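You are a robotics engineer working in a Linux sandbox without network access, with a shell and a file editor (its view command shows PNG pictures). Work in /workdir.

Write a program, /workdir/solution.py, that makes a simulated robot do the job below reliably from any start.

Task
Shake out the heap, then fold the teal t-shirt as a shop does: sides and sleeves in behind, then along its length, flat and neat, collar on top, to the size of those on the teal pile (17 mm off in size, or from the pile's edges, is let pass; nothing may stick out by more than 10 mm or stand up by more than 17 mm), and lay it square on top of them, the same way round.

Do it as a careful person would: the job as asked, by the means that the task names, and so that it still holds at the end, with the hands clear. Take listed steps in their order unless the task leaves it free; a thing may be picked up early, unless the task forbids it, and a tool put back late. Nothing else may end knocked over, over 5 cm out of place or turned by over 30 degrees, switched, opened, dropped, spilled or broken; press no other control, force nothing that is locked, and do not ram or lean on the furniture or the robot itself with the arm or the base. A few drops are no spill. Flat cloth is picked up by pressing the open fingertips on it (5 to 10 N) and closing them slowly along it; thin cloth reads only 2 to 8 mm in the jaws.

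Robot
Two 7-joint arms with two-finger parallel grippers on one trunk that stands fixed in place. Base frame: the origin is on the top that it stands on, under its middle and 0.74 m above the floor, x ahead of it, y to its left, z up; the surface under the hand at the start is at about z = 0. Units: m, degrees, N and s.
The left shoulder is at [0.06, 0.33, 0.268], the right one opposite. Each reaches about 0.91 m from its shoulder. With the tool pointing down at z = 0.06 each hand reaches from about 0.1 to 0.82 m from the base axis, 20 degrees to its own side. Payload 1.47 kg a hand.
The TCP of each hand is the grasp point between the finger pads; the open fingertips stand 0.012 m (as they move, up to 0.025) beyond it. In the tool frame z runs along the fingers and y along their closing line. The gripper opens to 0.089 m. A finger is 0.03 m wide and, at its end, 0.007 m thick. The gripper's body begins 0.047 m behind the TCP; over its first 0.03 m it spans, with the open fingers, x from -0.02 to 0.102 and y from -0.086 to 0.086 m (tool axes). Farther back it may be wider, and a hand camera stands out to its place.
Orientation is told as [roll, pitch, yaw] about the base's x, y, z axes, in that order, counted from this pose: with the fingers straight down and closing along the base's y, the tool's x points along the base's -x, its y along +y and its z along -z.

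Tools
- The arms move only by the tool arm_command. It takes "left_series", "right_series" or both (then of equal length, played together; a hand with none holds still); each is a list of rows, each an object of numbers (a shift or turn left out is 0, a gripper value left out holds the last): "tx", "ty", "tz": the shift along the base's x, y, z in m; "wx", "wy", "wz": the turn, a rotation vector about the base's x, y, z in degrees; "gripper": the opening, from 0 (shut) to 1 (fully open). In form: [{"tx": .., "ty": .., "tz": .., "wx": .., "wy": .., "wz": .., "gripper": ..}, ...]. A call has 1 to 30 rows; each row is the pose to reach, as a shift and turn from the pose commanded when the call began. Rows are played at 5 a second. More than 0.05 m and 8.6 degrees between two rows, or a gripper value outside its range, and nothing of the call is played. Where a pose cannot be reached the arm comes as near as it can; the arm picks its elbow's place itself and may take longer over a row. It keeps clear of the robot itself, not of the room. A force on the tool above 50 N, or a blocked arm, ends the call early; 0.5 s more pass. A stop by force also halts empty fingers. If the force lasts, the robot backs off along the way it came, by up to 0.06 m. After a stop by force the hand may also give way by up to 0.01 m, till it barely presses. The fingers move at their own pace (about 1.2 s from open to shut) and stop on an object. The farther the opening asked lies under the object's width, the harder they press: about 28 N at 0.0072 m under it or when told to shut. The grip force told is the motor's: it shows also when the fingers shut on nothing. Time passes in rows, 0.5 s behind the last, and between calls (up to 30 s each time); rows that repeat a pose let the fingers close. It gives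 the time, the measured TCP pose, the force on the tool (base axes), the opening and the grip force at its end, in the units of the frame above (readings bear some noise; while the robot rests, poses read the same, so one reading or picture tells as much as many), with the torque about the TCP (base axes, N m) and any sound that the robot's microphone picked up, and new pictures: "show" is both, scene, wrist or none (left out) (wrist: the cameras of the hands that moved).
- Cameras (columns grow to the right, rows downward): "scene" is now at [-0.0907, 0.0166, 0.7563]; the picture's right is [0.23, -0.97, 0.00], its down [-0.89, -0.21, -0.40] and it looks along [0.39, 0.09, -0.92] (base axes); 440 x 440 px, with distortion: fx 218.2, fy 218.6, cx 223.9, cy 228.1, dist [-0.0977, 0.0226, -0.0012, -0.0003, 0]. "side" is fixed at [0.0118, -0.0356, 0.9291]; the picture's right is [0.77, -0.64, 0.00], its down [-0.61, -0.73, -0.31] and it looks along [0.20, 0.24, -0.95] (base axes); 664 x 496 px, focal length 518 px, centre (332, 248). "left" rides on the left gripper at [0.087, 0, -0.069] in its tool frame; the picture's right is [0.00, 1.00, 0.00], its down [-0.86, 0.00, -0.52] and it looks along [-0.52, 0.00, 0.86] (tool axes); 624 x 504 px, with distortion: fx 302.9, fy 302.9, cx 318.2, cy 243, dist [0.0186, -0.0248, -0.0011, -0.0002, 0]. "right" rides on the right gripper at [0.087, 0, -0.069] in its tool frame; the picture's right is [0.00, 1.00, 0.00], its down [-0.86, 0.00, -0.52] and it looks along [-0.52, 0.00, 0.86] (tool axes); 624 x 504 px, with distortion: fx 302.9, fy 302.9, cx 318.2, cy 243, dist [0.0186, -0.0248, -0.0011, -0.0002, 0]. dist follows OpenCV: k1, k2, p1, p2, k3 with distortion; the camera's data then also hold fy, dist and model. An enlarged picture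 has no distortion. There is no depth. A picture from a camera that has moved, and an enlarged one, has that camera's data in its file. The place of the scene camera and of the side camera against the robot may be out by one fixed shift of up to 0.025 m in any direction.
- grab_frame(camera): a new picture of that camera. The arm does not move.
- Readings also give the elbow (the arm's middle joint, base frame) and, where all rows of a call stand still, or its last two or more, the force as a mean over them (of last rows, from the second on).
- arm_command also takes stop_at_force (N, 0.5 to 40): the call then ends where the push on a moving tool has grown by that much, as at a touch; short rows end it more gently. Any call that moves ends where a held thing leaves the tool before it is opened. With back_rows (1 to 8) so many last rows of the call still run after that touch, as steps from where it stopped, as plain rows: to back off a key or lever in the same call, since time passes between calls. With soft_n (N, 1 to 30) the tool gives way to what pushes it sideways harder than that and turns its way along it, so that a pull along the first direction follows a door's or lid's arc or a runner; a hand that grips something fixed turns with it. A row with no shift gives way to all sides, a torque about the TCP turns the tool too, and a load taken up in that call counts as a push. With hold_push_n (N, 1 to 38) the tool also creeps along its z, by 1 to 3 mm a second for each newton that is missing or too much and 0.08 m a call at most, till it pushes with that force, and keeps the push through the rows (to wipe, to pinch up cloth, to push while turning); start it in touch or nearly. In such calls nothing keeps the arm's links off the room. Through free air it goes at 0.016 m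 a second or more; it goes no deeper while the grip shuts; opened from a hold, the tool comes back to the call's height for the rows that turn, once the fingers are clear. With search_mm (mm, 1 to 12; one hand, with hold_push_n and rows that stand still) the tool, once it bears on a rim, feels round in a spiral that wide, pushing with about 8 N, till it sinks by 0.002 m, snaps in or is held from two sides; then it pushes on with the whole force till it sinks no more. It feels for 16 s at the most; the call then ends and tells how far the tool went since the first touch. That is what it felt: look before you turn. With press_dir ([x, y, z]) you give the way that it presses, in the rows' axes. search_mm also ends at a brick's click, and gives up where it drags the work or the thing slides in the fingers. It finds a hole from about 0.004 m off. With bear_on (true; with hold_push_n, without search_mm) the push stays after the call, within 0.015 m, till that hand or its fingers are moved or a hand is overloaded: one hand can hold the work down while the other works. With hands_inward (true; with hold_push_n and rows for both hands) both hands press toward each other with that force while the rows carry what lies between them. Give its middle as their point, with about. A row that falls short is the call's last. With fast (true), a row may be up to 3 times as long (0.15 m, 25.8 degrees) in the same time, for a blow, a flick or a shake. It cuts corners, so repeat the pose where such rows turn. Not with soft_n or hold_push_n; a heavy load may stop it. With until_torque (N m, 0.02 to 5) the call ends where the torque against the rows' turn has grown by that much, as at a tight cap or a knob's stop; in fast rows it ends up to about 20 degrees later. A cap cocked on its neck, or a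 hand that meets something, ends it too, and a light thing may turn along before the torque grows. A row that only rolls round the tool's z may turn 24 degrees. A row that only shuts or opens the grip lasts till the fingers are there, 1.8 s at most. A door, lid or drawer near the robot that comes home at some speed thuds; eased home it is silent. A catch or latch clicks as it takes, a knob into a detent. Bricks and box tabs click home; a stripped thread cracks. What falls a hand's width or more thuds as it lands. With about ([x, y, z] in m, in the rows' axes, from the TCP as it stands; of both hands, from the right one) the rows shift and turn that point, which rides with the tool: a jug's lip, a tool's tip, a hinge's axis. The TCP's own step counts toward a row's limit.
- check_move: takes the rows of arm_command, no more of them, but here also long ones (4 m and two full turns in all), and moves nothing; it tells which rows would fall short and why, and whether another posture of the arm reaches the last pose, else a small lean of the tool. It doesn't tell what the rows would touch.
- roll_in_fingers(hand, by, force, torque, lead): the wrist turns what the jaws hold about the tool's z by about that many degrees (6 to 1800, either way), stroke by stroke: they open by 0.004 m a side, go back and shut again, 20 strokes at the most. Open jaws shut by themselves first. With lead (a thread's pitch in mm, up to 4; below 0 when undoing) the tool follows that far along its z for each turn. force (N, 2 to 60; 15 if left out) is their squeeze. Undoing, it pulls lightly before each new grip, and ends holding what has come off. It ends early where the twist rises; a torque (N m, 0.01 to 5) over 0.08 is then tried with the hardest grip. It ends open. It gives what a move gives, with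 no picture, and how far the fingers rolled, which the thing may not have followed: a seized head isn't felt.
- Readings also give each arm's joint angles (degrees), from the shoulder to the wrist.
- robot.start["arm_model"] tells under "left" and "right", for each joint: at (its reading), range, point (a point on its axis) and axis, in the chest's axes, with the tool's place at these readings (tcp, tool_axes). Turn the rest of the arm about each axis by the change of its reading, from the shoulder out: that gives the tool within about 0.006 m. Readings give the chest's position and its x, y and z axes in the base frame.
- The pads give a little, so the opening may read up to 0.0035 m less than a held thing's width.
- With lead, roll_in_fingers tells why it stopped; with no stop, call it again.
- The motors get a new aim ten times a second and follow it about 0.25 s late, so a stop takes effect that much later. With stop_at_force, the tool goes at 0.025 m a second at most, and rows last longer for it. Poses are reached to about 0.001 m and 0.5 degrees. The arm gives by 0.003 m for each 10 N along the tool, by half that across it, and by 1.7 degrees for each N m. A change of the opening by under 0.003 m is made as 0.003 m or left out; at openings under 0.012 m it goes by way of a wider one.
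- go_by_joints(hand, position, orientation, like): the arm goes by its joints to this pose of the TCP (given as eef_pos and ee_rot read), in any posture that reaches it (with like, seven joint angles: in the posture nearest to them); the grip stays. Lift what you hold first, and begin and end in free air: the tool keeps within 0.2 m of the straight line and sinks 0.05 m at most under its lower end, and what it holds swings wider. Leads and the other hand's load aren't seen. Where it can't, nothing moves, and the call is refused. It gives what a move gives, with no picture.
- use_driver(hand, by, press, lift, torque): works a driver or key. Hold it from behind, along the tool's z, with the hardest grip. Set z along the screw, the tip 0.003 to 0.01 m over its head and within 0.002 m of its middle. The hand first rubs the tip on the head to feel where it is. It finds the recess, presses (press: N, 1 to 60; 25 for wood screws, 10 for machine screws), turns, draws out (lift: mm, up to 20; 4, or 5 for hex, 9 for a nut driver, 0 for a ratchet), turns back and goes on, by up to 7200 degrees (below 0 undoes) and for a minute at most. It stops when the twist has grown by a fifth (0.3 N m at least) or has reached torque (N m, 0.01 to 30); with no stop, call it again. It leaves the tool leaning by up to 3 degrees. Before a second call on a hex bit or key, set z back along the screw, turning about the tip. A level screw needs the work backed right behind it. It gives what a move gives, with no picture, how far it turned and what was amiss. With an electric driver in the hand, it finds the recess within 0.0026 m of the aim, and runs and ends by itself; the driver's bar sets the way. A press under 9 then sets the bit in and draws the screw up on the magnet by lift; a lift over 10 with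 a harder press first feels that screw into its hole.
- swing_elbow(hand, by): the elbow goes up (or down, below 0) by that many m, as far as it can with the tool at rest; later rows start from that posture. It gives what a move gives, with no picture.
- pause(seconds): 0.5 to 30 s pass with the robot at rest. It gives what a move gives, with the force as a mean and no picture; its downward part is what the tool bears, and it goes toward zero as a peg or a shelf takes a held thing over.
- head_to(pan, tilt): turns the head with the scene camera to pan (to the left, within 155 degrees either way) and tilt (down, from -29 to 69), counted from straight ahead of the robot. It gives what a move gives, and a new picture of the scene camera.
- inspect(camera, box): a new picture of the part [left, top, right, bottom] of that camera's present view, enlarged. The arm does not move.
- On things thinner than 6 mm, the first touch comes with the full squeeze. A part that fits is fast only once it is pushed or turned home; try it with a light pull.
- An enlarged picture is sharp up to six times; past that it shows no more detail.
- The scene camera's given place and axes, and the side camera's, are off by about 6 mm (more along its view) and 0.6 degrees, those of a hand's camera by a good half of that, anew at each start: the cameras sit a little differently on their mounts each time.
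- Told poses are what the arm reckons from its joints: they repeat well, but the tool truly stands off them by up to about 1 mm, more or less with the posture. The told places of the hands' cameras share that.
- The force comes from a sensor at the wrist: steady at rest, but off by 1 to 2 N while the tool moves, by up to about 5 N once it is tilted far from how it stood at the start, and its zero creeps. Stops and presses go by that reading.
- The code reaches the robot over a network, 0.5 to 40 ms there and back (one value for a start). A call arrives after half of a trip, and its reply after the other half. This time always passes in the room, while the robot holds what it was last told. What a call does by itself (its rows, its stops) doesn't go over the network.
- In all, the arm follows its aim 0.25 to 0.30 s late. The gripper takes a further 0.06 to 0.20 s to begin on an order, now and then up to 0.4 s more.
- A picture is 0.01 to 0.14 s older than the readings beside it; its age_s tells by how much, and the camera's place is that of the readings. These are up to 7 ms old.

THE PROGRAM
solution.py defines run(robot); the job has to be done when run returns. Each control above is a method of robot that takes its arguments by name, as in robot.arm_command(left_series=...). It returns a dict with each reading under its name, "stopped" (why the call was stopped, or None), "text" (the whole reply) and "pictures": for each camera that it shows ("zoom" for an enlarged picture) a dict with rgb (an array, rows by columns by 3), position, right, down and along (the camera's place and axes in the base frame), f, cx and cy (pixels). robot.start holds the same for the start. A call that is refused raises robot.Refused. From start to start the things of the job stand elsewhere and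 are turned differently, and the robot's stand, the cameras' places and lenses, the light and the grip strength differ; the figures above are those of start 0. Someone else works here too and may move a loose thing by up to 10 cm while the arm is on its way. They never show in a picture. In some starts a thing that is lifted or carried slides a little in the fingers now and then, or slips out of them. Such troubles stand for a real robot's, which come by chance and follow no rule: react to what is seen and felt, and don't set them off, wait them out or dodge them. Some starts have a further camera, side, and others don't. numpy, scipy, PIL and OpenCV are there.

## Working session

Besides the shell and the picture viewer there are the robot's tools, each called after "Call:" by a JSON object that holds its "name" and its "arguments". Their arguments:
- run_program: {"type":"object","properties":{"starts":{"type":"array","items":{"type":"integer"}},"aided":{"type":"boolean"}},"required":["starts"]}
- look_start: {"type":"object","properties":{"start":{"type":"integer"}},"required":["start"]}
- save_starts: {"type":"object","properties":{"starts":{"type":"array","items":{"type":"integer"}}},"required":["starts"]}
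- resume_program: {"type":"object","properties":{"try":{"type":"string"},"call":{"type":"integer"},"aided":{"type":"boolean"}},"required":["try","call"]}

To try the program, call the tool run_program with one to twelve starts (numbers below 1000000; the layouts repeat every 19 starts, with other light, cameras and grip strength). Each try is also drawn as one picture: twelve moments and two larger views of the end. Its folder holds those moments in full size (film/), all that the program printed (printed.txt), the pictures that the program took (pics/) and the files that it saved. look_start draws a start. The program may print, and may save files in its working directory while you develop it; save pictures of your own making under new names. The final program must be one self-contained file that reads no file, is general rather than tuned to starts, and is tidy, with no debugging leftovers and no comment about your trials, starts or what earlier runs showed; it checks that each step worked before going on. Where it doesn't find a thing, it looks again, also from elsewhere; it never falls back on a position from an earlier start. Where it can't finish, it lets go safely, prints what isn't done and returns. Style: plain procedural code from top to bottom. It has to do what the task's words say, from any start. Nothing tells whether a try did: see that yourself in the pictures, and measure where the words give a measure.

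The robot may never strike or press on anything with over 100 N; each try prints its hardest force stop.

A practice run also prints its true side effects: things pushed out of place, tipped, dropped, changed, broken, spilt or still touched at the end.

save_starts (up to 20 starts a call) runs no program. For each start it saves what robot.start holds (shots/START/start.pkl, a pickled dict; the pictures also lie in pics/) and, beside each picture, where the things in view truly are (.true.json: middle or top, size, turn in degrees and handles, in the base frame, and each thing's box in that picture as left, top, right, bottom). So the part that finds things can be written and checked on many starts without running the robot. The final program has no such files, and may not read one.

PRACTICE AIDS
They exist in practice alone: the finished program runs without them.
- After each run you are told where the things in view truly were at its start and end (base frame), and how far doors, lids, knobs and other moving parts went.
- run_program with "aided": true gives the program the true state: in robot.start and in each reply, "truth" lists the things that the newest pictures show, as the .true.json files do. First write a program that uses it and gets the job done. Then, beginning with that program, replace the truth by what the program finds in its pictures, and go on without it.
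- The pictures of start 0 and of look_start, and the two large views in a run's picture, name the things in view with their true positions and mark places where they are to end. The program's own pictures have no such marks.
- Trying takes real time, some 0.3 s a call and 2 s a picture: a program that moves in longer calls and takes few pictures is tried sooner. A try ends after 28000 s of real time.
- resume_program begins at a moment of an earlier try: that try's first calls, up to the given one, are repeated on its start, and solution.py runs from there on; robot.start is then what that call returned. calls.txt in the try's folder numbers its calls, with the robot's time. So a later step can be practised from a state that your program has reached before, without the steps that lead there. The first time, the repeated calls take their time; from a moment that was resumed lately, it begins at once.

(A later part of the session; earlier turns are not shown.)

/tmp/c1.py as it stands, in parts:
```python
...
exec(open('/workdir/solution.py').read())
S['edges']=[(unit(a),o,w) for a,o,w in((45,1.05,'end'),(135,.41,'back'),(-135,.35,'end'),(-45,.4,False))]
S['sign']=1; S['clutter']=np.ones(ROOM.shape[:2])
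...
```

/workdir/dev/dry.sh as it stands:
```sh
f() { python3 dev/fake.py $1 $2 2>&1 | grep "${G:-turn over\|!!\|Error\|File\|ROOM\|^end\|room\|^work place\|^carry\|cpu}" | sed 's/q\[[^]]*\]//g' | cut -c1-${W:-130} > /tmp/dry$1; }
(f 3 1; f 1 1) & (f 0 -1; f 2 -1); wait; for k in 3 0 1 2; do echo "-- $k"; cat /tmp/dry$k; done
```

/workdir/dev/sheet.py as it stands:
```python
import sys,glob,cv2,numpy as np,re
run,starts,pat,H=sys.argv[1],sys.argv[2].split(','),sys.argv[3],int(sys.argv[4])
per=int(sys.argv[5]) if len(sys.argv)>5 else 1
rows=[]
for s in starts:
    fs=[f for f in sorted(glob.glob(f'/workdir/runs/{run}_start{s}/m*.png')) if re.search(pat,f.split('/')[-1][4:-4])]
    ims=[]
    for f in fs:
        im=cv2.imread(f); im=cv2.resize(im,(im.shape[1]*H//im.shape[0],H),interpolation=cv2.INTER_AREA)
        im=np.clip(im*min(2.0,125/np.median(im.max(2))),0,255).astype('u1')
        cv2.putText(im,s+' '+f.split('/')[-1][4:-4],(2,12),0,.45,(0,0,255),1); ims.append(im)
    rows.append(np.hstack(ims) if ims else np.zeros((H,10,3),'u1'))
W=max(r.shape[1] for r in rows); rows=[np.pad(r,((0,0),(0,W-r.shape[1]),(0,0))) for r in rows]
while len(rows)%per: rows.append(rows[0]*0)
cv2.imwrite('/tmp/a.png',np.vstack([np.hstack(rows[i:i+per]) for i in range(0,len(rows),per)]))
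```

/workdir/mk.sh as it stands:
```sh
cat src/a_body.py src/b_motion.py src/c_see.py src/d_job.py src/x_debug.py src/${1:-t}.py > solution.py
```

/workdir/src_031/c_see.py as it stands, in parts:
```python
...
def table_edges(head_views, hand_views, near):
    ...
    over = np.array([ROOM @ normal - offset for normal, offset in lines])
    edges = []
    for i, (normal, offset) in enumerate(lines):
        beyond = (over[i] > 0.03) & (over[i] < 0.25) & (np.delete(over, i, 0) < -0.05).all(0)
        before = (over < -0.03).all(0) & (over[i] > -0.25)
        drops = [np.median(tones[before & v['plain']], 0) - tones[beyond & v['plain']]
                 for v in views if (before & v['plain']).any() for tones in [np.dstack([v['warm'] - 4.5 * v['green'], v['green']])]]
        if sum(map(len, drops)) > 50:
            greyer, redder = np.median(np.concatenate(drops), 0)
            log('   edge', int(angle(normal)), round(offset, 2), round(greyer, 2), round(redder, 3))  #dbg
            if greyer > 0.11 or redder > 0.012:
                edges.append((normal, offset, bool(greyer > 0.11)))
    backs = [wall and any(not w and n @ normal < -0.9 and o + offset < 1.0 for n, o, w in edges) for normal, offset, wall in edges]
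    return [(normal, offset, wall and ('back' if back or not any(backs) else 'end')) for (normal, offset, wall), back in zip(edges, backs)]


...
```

```bash
cd /workdir && python3 - <<'EOF'
def sub(path, old, new, count=1):
    s=open(path).read()
    assert s.count(old)>=1, (path, old[:60])
    open(path,'w').write(s.replace(old,new,count))
sub('src/c_see.py',"""            greyer, redder = np.median(np.concatenate(drops), 0)
""","""            (greyer, redder), (all_greyer, _) = np.percentile(np.concatenate(drops), [50, 20], axis=0)
""")
sub('src/c_see.py',"bool(greyer > 0.11)))","bool(greyer > 0.11 and all_greyer > 0.04)))")
sub('dev/fake.py',"(-135,.35,'end')","(-135,.35,False)")
sub('dev/e5.py',"(-135,.35,'end')","(-135,.35,False)")
sub('/tmp/c1.py',"(-135,.35,'end')","(-135,.35,False)")
EOF
sh mk.sh; python3 /tmp/c1.py | head -5;  (for a in "2 1" "7 1"; do echo "--- $a"; python3 dev/fake.py $a | cut -c1-200 | grep -E "Error|File|ROOM|tight|!!|travel room|^carry|^push|end t|cpu"; done > /tmp/o1 &
for a in "1 -1" "8 -1"; do echo "--- $a"; python3 dev/fake.py $a | cut -c1-200 | grep -E "Error|File|ROOM|tight|!!|travel room|^carry|^push|end t|cpu"; done > /tmp/o2; wait); cat /tmp/o1 /tmp/o2 | cut -c1-150
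```

```text
1 [0.264, -0.012, 0.031] 154.0 [(np.float64(0.025), 0, 5), (np.float64(0.025), 0, 5), (np.float64(0.025), 0, 5), (np.float64(0.025), 0, 5)]
2 [0.222, -0.096, 0.031] 149.0 [(np.float64(0.025), 3, 10), (np.float64(0.024), 0, 0), (np.float64(0.025), 4, 0), (np.float64(0.025), 4, 0)]
4 [0.273, -0.025, 0.031] 145.0 [(np.float64(0.025), 0, 5), (np.float64(0.025), 0, 5), (np.float64(0.025), 0, 5), (np.float64(0.024), 0, 5)]
7 [0.219, -0.092, 0.031] 155.0 [(np.float64(0.025), 4, 0), (np.float64(0.025), 4, 0), (np.float64(0.025), 4, 0), (np.float64(0.025), 0, 4)]
8 [0.258, -0.039, 0.031] 120.0 [(np.float64(0.024), 0, 0), (np.float64(0.024), 0, 0), (np.float64(0.025), 0, 6), (np.float64(0.025), 0, 6)]
--- 2 1
      tight 28.8 [array([ 0.07 , -0.003]), array([ 0.07 , -0.003])]
      ROOM [0.027 0.025 0.   ] 28.8 ['work', 'lay', 'spread', 'hold_up', 'glide']
      tight 38.6 [array([0.039, 0.002]), array([0.204, 0.093])]
      ROOM [0.001 0.109 0.227] 38.600000000000016 ['run', 'work', 'lay', 'spread', 'glide']
carry 0.024 {'left': ([0.439, 0.289, 0.001, 79.745, -6.231, -34.441], [0.367, -0.103, 0.065, 60.111, -43.451, -15.395]), 'right': ([0.416, 0.163, 0.00
end t 216.1 | l [0.377, 0.513, 0.225] F0.0 gap 0.089 q[7, -28, -33, 141, -18, 59, 15] | r [0.425, -0.349, 0.225] F0.0 gap 0.089 q[9, -24, -11, 141, -5
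 calls 101 cpu 9.128402175
--- 7 1
      tight 27.3 [array([0.025, 0.001]), array([0.025, 0.001])]
      ROOM [0.025 0.031 0.001] 27.3 ['work', 'lay', 'spread', 'hold_up', 'glide']
      tight 36.5 [array([ 0.039, -0.001]), array([0.193, 0.172])]
      ROOM [0.001 0.089 0.285] 36.50000000000001 ['run', 'work', 'lay', 'spread', 'glide']
carry 0.025 {'left': ([0.439, 0.29, 0.001, 79.765, -6.219, -34.443], [0.364, -0.084, 0.065, 66.1, -41.608, -19.845]), 'right': ([0.416, 0.164, 0.001, 
end t 200.5 | l [0.377, 0.513, 0.225] F0.0 gap 0.089 q[6, -28, -33, 141, -18, 59, 15] | r [0.425, -0.349, 0.225] F0.0 gap 0.089 q[6, -24, -8, 141, -4,
 calls 94 cpu 8.875202226
--- 1 -1
   travel room 0.004 2
carry 0.023 {'left': ([0.489, 0.339, 0.001, 79.748, -7.119, -39.361], [0.408, -0.005, 0.065, 65.16, -44.028, -23.697]), 'right': ([0.466, 0.213, 0.001
end t 231.5 | l [0.377, 0.513, 0.225] F0.0 gap 0.089 q[-26, -23, -3, 141, -1, 56, 1] | r [0.425, -0.349, 0.225] F0.0 gap 0.089 q[8, -24, -10, 141, -5,
 calls 115 cpu 10.449793218
--- 8 -1
      tight 66.4 [array([0.034, 0.001]), array([0.181, 0.069])]
      ROOM [0.003 0.019 0.159] 66.40000000000002 ['run', 'work', 'lay', 'spread', 'glide']
carry 0.024 {'left': ([0.461, 0.31, 0.001, 69.824, -13.796, -37.545], [0.382, -0.115, 0.065, 31.056, -42.005, -7.785]), 'right': ([0.417, 0.19, 0.001,
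      tight 201.0 [array([0.015, 0.001]), array([0.217, 0.217])]
end t 256.0 | l [0.377, 0.513, 0.225] F0.0 gap 0.089 q[-13, -24, -15, 141, -7, 57, 6] | r [0.425, -0.349, 0.225] F0.0 gap 0.089 q[0, -23, -2, 141, -1,
 calls 123 cpu 11.137102507
```

Call:
{"name": "run_program", "arguments": {"starts": [0,3,9,12,2,8], "aided": true}}

```text
start 0: the program ran to its end; ended at 416 s after 197 calls; force stops 0; side effects: none; picture: runs/032_start0/film.png
truly, at the start (base frame, m): teal t-shirt middle [0.169, 0.057, 0.032], its own corners (two of the hem, then the upper outer ends) [[0.165, 0.136, 0.001], [0.174, 0.064, 0.001], [0.071, 0.008, 0.001], [0.246, 0.112, 0.001]], the middle of its top edge [0.147, -0.027, 0.005], 20% lying open
truly, at the end (base frame, m): teal t-shirt middle [0.096, 0.533, 0.054], its own corners (two of the hem, then the upper outer ends) [[0.178, 0.617, 0.03], [0.157, 0.492, 0.046], [0.105, 0.499, 0.059], [0.108, 0.55, 0.048]], the middle of its top edge [0.222, 0.499, 0.043], 30% lying open; folded teal t-shirt middle [0.123, 0.519, 0.031], turned -102.0 degrees; folded teal t-shirt middle [0.124, 0.514, 0.01], turned -103.0 degrees; duster middle [0.281, 0.764, 0.018], its own corners [[0.374, 0.816, 0.005], [0.371, 0.729, 0.01], [0.189, 0.758, 0.001], [0.242, 0.85, 0.001]], 25% lying open

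start 3: the program ran to its end; ended at 333 s after 162 calls; force stops 0; side effects: tee pile was pushed out of place; picture: runs/032_start3/film.png
truly, at the start (base frame, m): teal t-shirt middle [0.151, 0.063, 0.032], its own corners (two of the hem, then the upper outer ends) [[0.155, -0.016, 0.001], [0.146, 0.056, 0.001], [0.249, 0.112, 0.001], [0.074, 0.008, 0.001]], the middle of its top edge [0.173, 0.147, 0.005], 20% lying open; folded teal t-shirt middle [0.089, 0.508, 0.031], turned -95.0 degrees
truly, at the end (base frame, m): teal t-shirt middle [0.336, 0.359, 0.055], its own corners (two of the hem, then the upper outer ends) [[0.401, 0.378, 0.05], [0.359, 0.264, 0.051], [0.371, 0.347, 0.053], [0.396, 0.401, 0.051]], the middle of its top edge [0.452, 0.298, 0.043], 30% lying open; folded teal t-shirt middle [0.364, 0.331, 0.031], turned -125.0 degrees; folded teal t-shirt middle [0.368, 0.333, 0.01], turned -129.0 degrees; duster middle [0.281, 0.764, 0.018], its own corners [[0.375, 0.816, 0.005], [0.372, 0.729, 0.01], [0.19, 0.757, 0.001], [0.243, 0.85, 0.001]], 25% lying open

start 9: the program ran to its end; ended at 406 s after 197 calls; force stops 0; side effects: none; picture: runs/032_start9/film.png
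truly, at the start (base frame, m): teal t-shirt middle [0.169, 0.057, 0.032], its own corners (two of the hem, then the upper outer ends) [[0.165, 0.136, 0.001], [0.174, 0.064, 0.001], [0.071, 0.008, 0.001], [0.246, 0.112, 0.001]], the middle of its top edge [0.147, -0.027, 0.005], 20% lying open; folded teal t-shirt middle [0.147, 0.539, 0.031], turned -71.0 degrees; folded teal t-shirt middle [0.155, 0.549, 0.01], turned -74.0 degrees
truly, at the end (base frame, m): teal t-shirt middle [0.121, 0.556, 0.055], its own corners (two of the hem, then the upper outer ends) [[0.186, 0.63, 0.046], [0.187, 0.539, 0.043], [0.159, 0.539, 0.061], [0.127, 0.571, 0.051]], the middle of its top edge [0.24, 0.598, 0.043], 29% lying open; folded teal t-shirt middle [0.149, 0.545, 0.031], turned -73.0 degrees; folded teal t-shirt middle [0.156, 0.555, 0.01], turned -76.0 degrees; duster middle [0.281, 0.764, 0.018], its own corners [[0.374, 0.816, 0.005], [0.371, 0.729, 0.01], [0.189, 0.758, 0.001], [0.242, 0.85, 0.001]], 25% lying open

start 12: the program ran to its end; ended at 362 s after 186 calls; force stops 0; side effects: none; picture: runs/032_start12/film.png
truly, at the start (base frame, m): teal t-shirt middle [0.169, 0.057, 0.032], its own corners (two of the hem, then the upper outer ends) [[0.165, 0.136, 0.001], [0.174, 0.064, 0.001], [0.071, 0.008, 0.001], [0.246, 0.112, 0.001]], the middle of its top edge [0.147, -0.027, 0.005], 20% lying open; folded teal t-shirt middle [0.135, 0.53, 0.031], turned -90.0 degrees; folded teal t-shirt middle [0.145, 0.533, 0.01], turned -92.0 degrees
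truly, at the end (base frame, m): teal t-shirt middle [0.116, 0.522, 0.054], its own corners (two of the hem, then the upper outer ends) [[0.186, 0.581, 0.045], [0.173, 0.488, 0.049], [0.137, 0.481, 0.053], [0.134, 0.534, 0.049]], the middle of its top edge [0.245, 0.528, 0.043], 30% lying open; folded teal t-shirt middle [0.136, 0.516, 0.031], turned -89.0 degrees; folded teal t-shirt middle [0.142, 0.522, 0.01], turned -92.0 degrees; duster middle [0.281, 0.764, 0.018], its own corners [[0.375, 0.816, 0.005], [0.372, 0.729, 0.01], [0.19, 0.757, 0.001], [0.243, 0.85, 0.001]], 25% lying open

start 2: the program ran to its end; ended at 306 s after 156 calls; force stops 0; side effects: none; picture: runs/032_start2/film.png
truly, at the start (base frame, m): teal t-shirt middle [0.476, 0.292, 0.032], its own corners (two of the hem, then the upper outer ends) [[0.424, 0.232, 0.001], [0.468, 0.29, 0.001], [0.581, 0.257, 0.001], [0.383, 0.307, 0.001]], the middle of its top edge [0.551, 0.335, 0.005], 20% lying open; folded teal t-shirt middle [0.222, -0.096, 0.031], turned 59.0 degrees; folded teal t-shirt middle [0.206, -0.097, 0.01], turned 57.0 degrees
truly, at the end (base frame, m): teal t-shirt middle [0.233, -0.105, 0.054], its own corners (two of the hem, then the upper outer ends) [[0.145, -0.08, 0.046], [0.179, -0.026, 0.045], [0.243, -0.078, 0.054], [0.213, -0.129, 0.051]], the middle of its top edge [0.128, -0.052, 0.043], 28% lying open; folded teal t-shirt middle [0.222, -0.096, 0.031], turned 59.0 degrees; folded teal t-shirt middle [0.206, -0.097, 0.01], turned 57.0 degrees

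start 8: the program ran to its end; ended at 274 s after 148 calls; force stops 0; side effects: none; picture: runs/032_start8/film.png
truly, at the start (base frame, m): teal t-shirt middle [0.485, 0.274, 0.032], its own corners (two of the hem, then the upper outer ends) [[0.538, 0.333, 0.001], [0.493, 0.276, 0.001], [0.381, 0.309, 0.001], [0.578, 0.259, 0.001]], the middle of its top edge [0.41, 0.231, 0.005], 20% lying open; folded teal t-shirt middle [0.258, -0.039, 0.031], turned 30.0 degrees; folded teal t-shirt middle [0.251, -0.032, 0.01], turned 27.0 degrees
truly, at the end (base frame, m): teal t-shirt middle [0.259, -0.068, 0.054], its own corners (two of the hem, then the upper outer ends) [[0.14, -0.05, 0.009], [0.293, 0.013, 0.048], [0.252, -0.058, 0.056], [0.201, -0.085, 0.047]], the middle of its top edge [0.203, 0.045, 0.043], 31% lying open; folded teal t-shirt middle [0.258, -0.039, 0.031], turned 30.0 degrees; folded teal t-shirt middle [0.251, -0.032, 0.01], turned 27.0 degrees
```

```bash
cd /workdir; for s in 0 3 9 12 2 8; do echo "--- $s"; grep -E "^(open|neck|side|strip|packet|relief p[ai][cl][ke][ed][t ]|laid:|nudged|down|astray|!!|   laid|   >>|Trace|.*Error|      tight)" runs/032_start$s/log.txt | cut -c1-170; done; python3 dev/sheet.py 032 0,3,9,12,2,8 'rpacket|rpiled' 170 1
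```

```text
--- 0
open -180 [ 0.613 -0.003] width 0.322 lengths [0.414 0.402] 0.43 sleeves [ 0.205 -0.217] area 0.1387
neck 0.011
side [0.087 0.095] [0.074 0.072 0.069 0.068 0.079 0.104 0.09 ] other [0.162 0.165 0.202]
side [0.087 0.095] [-0.003 -0.001 -0.002 -0.001 -0.002 -0.002  0.001] other [0.15  0.154 0.186]
side [0.09  0.097] [0.06  0.06  0.06  0.059 0.099 0.089 0.059] other [0.084 0.09  0.092]
side [0.09  0.097] [0.017 0.017 0.011 0.004 0.    0.002 0.002] other [0.077 0.083 0.085]
strip widths [0.184 0.186 0.182 0.182 0.184 0.188] middles [-0.    -0.     0.002  0.    -0.    -0.   ] length 0.435
relief packet median 0.033 p95 0.039 p99.5 0.042
packet 0.214 0.19 fill 0.937 -178.4
      tight 247.4 [array([0.056, 0.05 ]), array([0.043, 0.001])]
down t 250.7 | l [0.34, 0.433, 0.091] F1.0 gap 0.0056 q[-27, -16, -11, 161, 43, 44, 2] | r [0.309, 0.308, 0.094] F-0.5 gap 0.0063 q[95, 39, -30, 103, -45, 8, 44]
      tight 250.7 [array([0.034, 0.021]), array([ 0.006, -0.009])]
relief piled median 0.033 p95 0.042 p99.5 0.044
   laid width 0.188 union [0.12  0.125 0.107 0.096]
laid: off [-0.014  0.005] 8.0 overhang 0.015 bumps 9 264.4
nudged t 274.6 | l [0.421, 0.348, 0.069] F0.8 gap 0.0749 q[4, -3, -7, 150, 0, 32, 72]
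relief piled median 0.030 p95 0.040 p99.5 0.047
   laid width 0.182 union [0.122 0.121 0.102 0.098]
laid: off [-0.005 -0.001] 1.0 overhang 0.009 bumps 8 279.7
relief piled median 0.027 p95 0.033 p99.5 0.036
   laid width 0.184 union [0.121 0.122 0.104 0.099]
laid: off [-0.002 -0.001] 1.0 overhang 0.011 bumps 1 304.2
relief piled median 0.030 p95 0.036 p99.5 0.039
   laid width 0.184 union [0.122 0.123 0.104 0.099]
laid: off [-0.008  0.003] 8.0 overhang 0.011 bumps 6 315.6
nudged t 326.0 | l [0.421, 0.347, 0.069] F0.4 gap 0.0749 q[5, -3, -8, 150, 0, 32, 72]
relief piled median 0.029 p95 0.037 p99.5 0.040
   laid width 0.183 union [0.122 0.121 0.103 0.101]
laid: off [-0.    -0.003] -2.0 overhang 0.01 bumps 9 331.2
astray 0.353 [ 0.292 -0.198] -1
   >> 350.5 stopped in row 21 (left hand): the force on the tool changed by as much as was asked; the commanded pose now lies on the row's line, as far along as the tool 
astray 0.037 [-0.016 -0.027] 13
astray 0.056 [-0.042 -0.027] 16
astray 0.038 [-0.023 -0.03 ] 2
!! Halt the pile is not back in its place
--- 3
open 180 [0.592 0.003] width 0.328 lengths [0.413 0.421] 0.438 sleeves [ 0.206 -0.201] area 0.1425
neck -0.014
side [0.086 0.094] [0.077 0.078 0.076 0.076 0.092 0.119 0.096] other [0.162 0.159 0.185]
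side [0.086 0.094] [0.01  0.011 0.009 0.007 0.005 0.004 0.005] other [0.148 0.146 0.175]
side [0.075 0.091] [0.072 0.07  0.067 0.061 0.091 0.084 0.08 ] other [0.097 0.098 0.098]
side [0.075 0.091] [ 0.016  0.012  0.005 -0.001 -0.008 -0.011 -0.01 ] other [0.081 0.089 0.088]
strip widths [0.172 0.172 0.172 0.168 0.168 0.17 ] middles [ 0.002  0.003  0.003  0.001  0.001 -0.003] length 0.436
relief packet median 0.039 p95 0.049 p99.5 0.051
relief packet median 0.033 p95 0.041 p99.5 0.042
packet 0.226 0.178 fill 0.936 -179.7
down t 321.3 | l [0.317, 0.44, 0.098] F-0.1 gap 0.008 q[-31, -1, -1, 142, 12, 67, 16] | r [0.247, 0.336, 0.095] F0.8 gap 0.0056 q[67, 48, 11, 69, -12, 57, 25]
   >> 323.9 stopped in row 7 (left hand): the arm was blocked (arm near the other arm); the commanded pose is now the measured one [([0.0939, 0.353, 0.5628], [0.312, 0.44
!! Halt an arm was stopped
--- 9
open -179 [0.609 0.009] width 0.32 lengths [0.415 0.407] 0.435 sleeves [ 0.203 -0.209] area 0.1385
neck 0.004
side [0.085 0.093] [0.077 0.073 0.072 0.069 0.068 0.106 0.092] other [0.162 0.162 0.202]
side [0.085 0.093] [0.014 0.013 0.011 0.011 0.007 0.006 0.003] other [0.152 0.156 0.192]
side [0.071 0.088] [0.08  0.077 0.076 0.075 0.101 0.104 0.076] other [0.098 0.1   0.099]
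side [0.071 0.088] [ 0.01   0.009  0.007  0.001 -0.005 -0.007 -0.008] other [0.09  0.098 0.097]
strip widths [0.17  0.178 0.18  0.178 0.178 0.174] middles [-0.001 -0.001  0.001  0.001 -0.    -0.001] length 0.444
      tight 167.4 [array([0.095, 0.095]), array([ 0.012, -0.   ])]
relief packet median 0.034 p95 0.048 p99.5 0.051
packet 0.22 0.183 fill 0.92 -178.4
down t 255.7 | l [0.388, 0.425, 0.09] F0.4 gap 0.0056 q[-48, -11, 20, 156, 53, 41, -1] | r [0.349, 0.307, 0.091] F1.0 gap 0.0056 q[69, 39, 0, 94, -59, 26, 48]
relief piled median 0.035 p95 0.046 p99.5 0.048
   laid width 0.184 union [0.121 0.119 0.098 0.092]
laid: off [-0.003  0.001] 0.5 overhang 0.007 bumps 9 266.3
relief piled median 0.030 p95 0.039 p99.5 0.042
   laid width 0.183 union [0.125 0.121 0.097 0.093]
laid: off [-0.005 -0.   ] -0.5 overhang 0.012 bumps 7 290.8
relief piled median 0.030 p95 0.039 p99.5 0.041
   laid width 0.182 union [0.125 0.122 0.097 0.093]
laid: off [-0.006 -0.001] -0.5 overhang 0.012 bumps 6 311.5
relief piled median 0.028 p95 0.036 p99.5 0.039
   laid width 0.183 union [0.125 0.121 0.097 0.094]
laid: off [-0.005 -0.001] -0.5 overhang 0.012 bumps 4 330.6
relief piled median 0.030 p95 0.038 p99.5 0.039
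   laid width 0.183 union [0.125 0.121 0.097 0.094]
laid: off [-0.005 -0.001] -0.5 overhang 0.012 bumps 5 344.9
astray 0.384 [ 0.317 -0.209] -39
astray 0.031 [-0.015  0.028] 0
astray 0.029 [-0.013  0.026] -1
astray 0.027 [-0.012  0.024] -1
--- 12
open -180 [ 0.609 -0.001] width 0.321 lengths [0.415 0.406] 0.433 sleeves [ 0.196 -0.208] area 0.138
neck 0.01
side [0.086 0.094] [0.073 0.072 0.071 0.067 0.064 0.097 0.083] other [0.16  0.164 0.2  ]
side [0.086 0.094] [0.016 0.014 0.011 0.009 0.006 0.003 0.004] other [0.15  0.158 0.192]
side [0.071 0.09 ] [0.079 0.08  0.077 0.076 0.116 0.102 0.082] other [0.102 0.1   0.097]
side [0.071 0.09 ] [ 0.001 -0.003 -0.002 -0.003 -0.005 -0.006 -0.005] other [0.089 0.095 0.096]
strip widths [0.162 0.17  0.176 0.176 0.18  0.182] middles [-0.008 -0.002  0.001  0.002  0.003  0.005] length 0.429
relief packet median 0.030 p95 0.041 p99.5 0.043
packet 0.21 0.185 fill 0.915 -179.5
down t 236.6 | l [0.335, 0.493, 0.087] F1.1 gap 0.0055 q[-30, -4, -5, 146, 9, 51, 24] | r [0.284, 0.38, 0.087] F1.1 gap 0.0067 q[80, 46, -9, 85, 5, 18, 5]
relief piled median 0.034 p95 0.044 p99.5 0.045
   laid width 0.189 union [0.114 0.124 0.101 0.097]
laid: off [-0.013  0.001] -2.5 overhang 0.011 bumps 9 250.3
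nudged t 259.6 | l [0.395, 0.402, 0.071] F0.8 gap 0.0745 q[0, -6, -13, 154, -2, 32, 55]
relief piled median 0.033 p95 0.042 p99.5 0.044
   laid width 0.186 union [0.12  0.121 0.102 0.097]
laid: off [-0.008  0.001] -3.5 overhang 0.009 bumps 9 263.7
nudged t 273.0 | l [0.395, 0.402, 0.069] F0.9 gap 0.0745 q[6, -6, -19, 154, -4, 32, 56]
relief piled median 0.030 p95 0.040 p99.5 0.047
   laid width 0.185 union [0.121 0.119 0.102 0.096]
laid: off [-0.004  0.001] -3.5 overhang 0.01 bumps 9 277.2
nudged t 286.5 | l [0.395, 0.402, 0.067] F1.7 gap 0.0748 q[10, -6, -23, 154, -5, 31, 57]
relief piled median 0.032 p95 0.042 p99.5 0.049
   laid width 0.185 union [0.122 0.118 0.102 0.095]
laid: off [-0.002  0.001] -2.5 overhang 0.01 bumps 9 292.2
relief piled median 0.029 p95 0.034 p99.5 0.037
   laid width 0.187 union [0.123 0.121 0.102 0.097]
laid: off [-0.009  0.   ] -2.0 overhang 0.01 bumps 5 319.3
nudged t 328.6 | l [0.395, 0.402, 0.068] F1.2 gap 0.0751 q[39, -9, -53, 154, -14, 32, 64]
relief piled median 0.030 p95 0.036 p99.5 0.040
   laid width 0.186 union [0.123 0.118 0.102 0.096]
laid: off [-0.007  0.002] 6.5 overhang 0.01 bumps 7 332.7
astray 0.292 [ 0.258 -0.13 ] -26
astray 0.01 [-0.004 -0.008] 2
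--- 2
      tight 41.0 [array([ 0.07 , -0.002]), array([ 0.068, -0.002])]
      tight 54.0 [array([0.033, 0.001]), array([0.205, 0.058])]
open -10 [0.231 0.262] width 0.327 lengths [0.418 0.413] 0.435 sleeves [ 0.21  -0.211] area 0.1435
neck 0.004
side [0.082 0.09 ] [0.08  0.078 0.078 0.075 0.107 0.111 0.101] other [0.162 0.165 0.201]
side [0.082 0.09 ] [0.004 0.008 0.01  0.008 0.008 0.008 0.01 ] other [0.158 0.162 0.201]
side [0.077 0.083] [0.081 0.08  0.081 0.081 0.106 0.119 0.095] other [0.087 0.096 0.098]
side [0.077 0.083] [ 0.009  0.008  0.005  0.001 -0.002 -0.005 -0.002] other [0.081 0.092 0.095]
strip widths [0.167 0.174 0.173 0.174 0.175 0.181] middles [0.004 0.006 0.005 0.004 0.005 0.002] length 0.442
relief packet median 0.041 p95 0.047 p99.5 0.048
packet 0.221 0.186 fill 0.912 -7.7
down t 198.3 | l [0.348, -0.089, 0.097] F-0.4 gap 0.0054 q[53, 36, -18, 95, 47, 85, 76] | r [0.283, -0.202, 0.094] F0.1 gap 0.0068 q[30, -13, -18, 155, 22, 58, -63]
relief piled median 0.035 p95 0.048 p99.5 0.050
   laid width 0.182 union [0.105 0.124 0.102 0.092]
laid: off [-0.009  0.005] 2.0 overhang 0.009 bumps 9 207.4
nudged t 222.0 | r [0.223, -0.097, 0.078] F0.7 gap 0.0748 q[39, -20, 17, 165, 10, 35, -13]
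relief piled median 0.033 p95 0.043 p99.5 0.043
   laid width 0.181 union [0.114 0.119 0.1   0.095]
laid: off [-0.005  0.003] 1.0 overhang 0.007 bumps 8 231.5
relief piled median 0.031 p95 0.039 p99.5 0.042
   laid width 0.182 union [0.114 0.121 0.097 0.095]
laid: off [-0.007  0.003] 2.5 overhang 0.006 bumps 6 257.2
nudged t 271.3 | r [0.223, -0.097, 0.075] F0.8 gap 0.0748 q[40, -20, 16, 165, 10, 34, -12]
relief piled median 0.031 p95 0.039 p99.5 0.042
   laid width 0.181 union [0.117 0.119 0.096 0.095]
laid: off [-0.005  0.002] 2.5 overhang 0.005 bumps 6 280.5
relief piled median 0.031 p95 0.038 p99.5 0.041
   laid width 0.182 union [0.117 0.12  0.095 0.096]
laid: off [-0.006  0.002] 2.5 overhang 0.005 bumps 5 300.8
astray 0.0 [0. 0.] 0
--- 8
      tight 49.0 [array([0.038, 0.002]), array([0.191, 0.087])]
open -20 [0.25  0.317] width 0.325 lengths [0.417 0.417] 0.438 sleeves [ 0.207 -0.213] area 0.1415
neck -0.005
side [0.083 0.091] [0.082 0.08  0.077 0.075 0.078 0.117 0.096] other [0.164 0.159 0.2  ]
side [0.083 0.091] [-0.017 -0.016 -0.006 -0.002 -0.002 -0.     0.002] other [0.149 0.151 0.19 ]
side [0.098 0.092] [0.051 0.052 0.053 0.057 0.089 0.097 0.076] other [0.066 0.086 0.091]
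side [0.098 0.092] [0.008 0.01  0.008 0.005 0.003 0.005 0.005] other [0.057 0.088 0.092]
strip widths [0.162 0.186 0.188 0.186 0.19  0.189] middles [-0.003  0.008  0.011  0.011  0.01   0.009] length 0.431
relief packet median 0.033 p95 0.042 p99.5 0.047
packet 0.216 0.197 fill 0.894 -21.2
down t 201.0 | l [0.358, -0.094, 0.09] F0.3 gap 0.0072 q[58, 29, -18, 105, 45, 69, 44] | r [0.239, -0.162, 0.09] F0.7 gap 0.006 q[33, -25, 9, 164, 8, 48, 5]
      tight 216.6 [array([ 0.029, -0.002]), array([0.234, 0.234])]
      tight 218.5 [array([ 0.002, -0.002]), array([0.234, 0.234])]
relief piled median 0.031 p95 0.045 p99.5 0.056
   laid width 0.201 union [0.106 0.137 0.116 0.095]
laid: off [-0.02   0.013] -3.5 overhang 0.023 bumps 9 221.9
nudged t 236.4 | r [0.256, -0.043, 0.07] F0.2 gap 0.0744 q[33, -6, 23, 153, 4, 32, 22]
      tight 237.6 [array([ 0.05 , -0.003]), array([0.119, 0.119])]
      tight 243.8 [array([ 0.002, -0.002]), array([0.23, 0.23])]
relief piled median 0.031 p95 0.046 p99.5 0.051
   laid width 0.195 union [0.109 0.133 0.115 0.094]
laid: off [-0.012  0.011] -4.0 overhang 0.021 bumps 9 247.2
nudged t 261.2 | r [0.256, -0.044, 0.066] F0.9 gap 0.0749 q[32, -5, 23, 153, 3, 31, 22]
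      tight 262.3 [array([ 0.05 , -0.003]), array([0.119, 0.119])]
      tight 266.7 [array([-0.003, -0.02 ]), array([0.23 , 0.229])]
!! Halt the way is not free
      tight 269.0 [array([-0.003, -0.003]), array([0.23, 0.23])]
```

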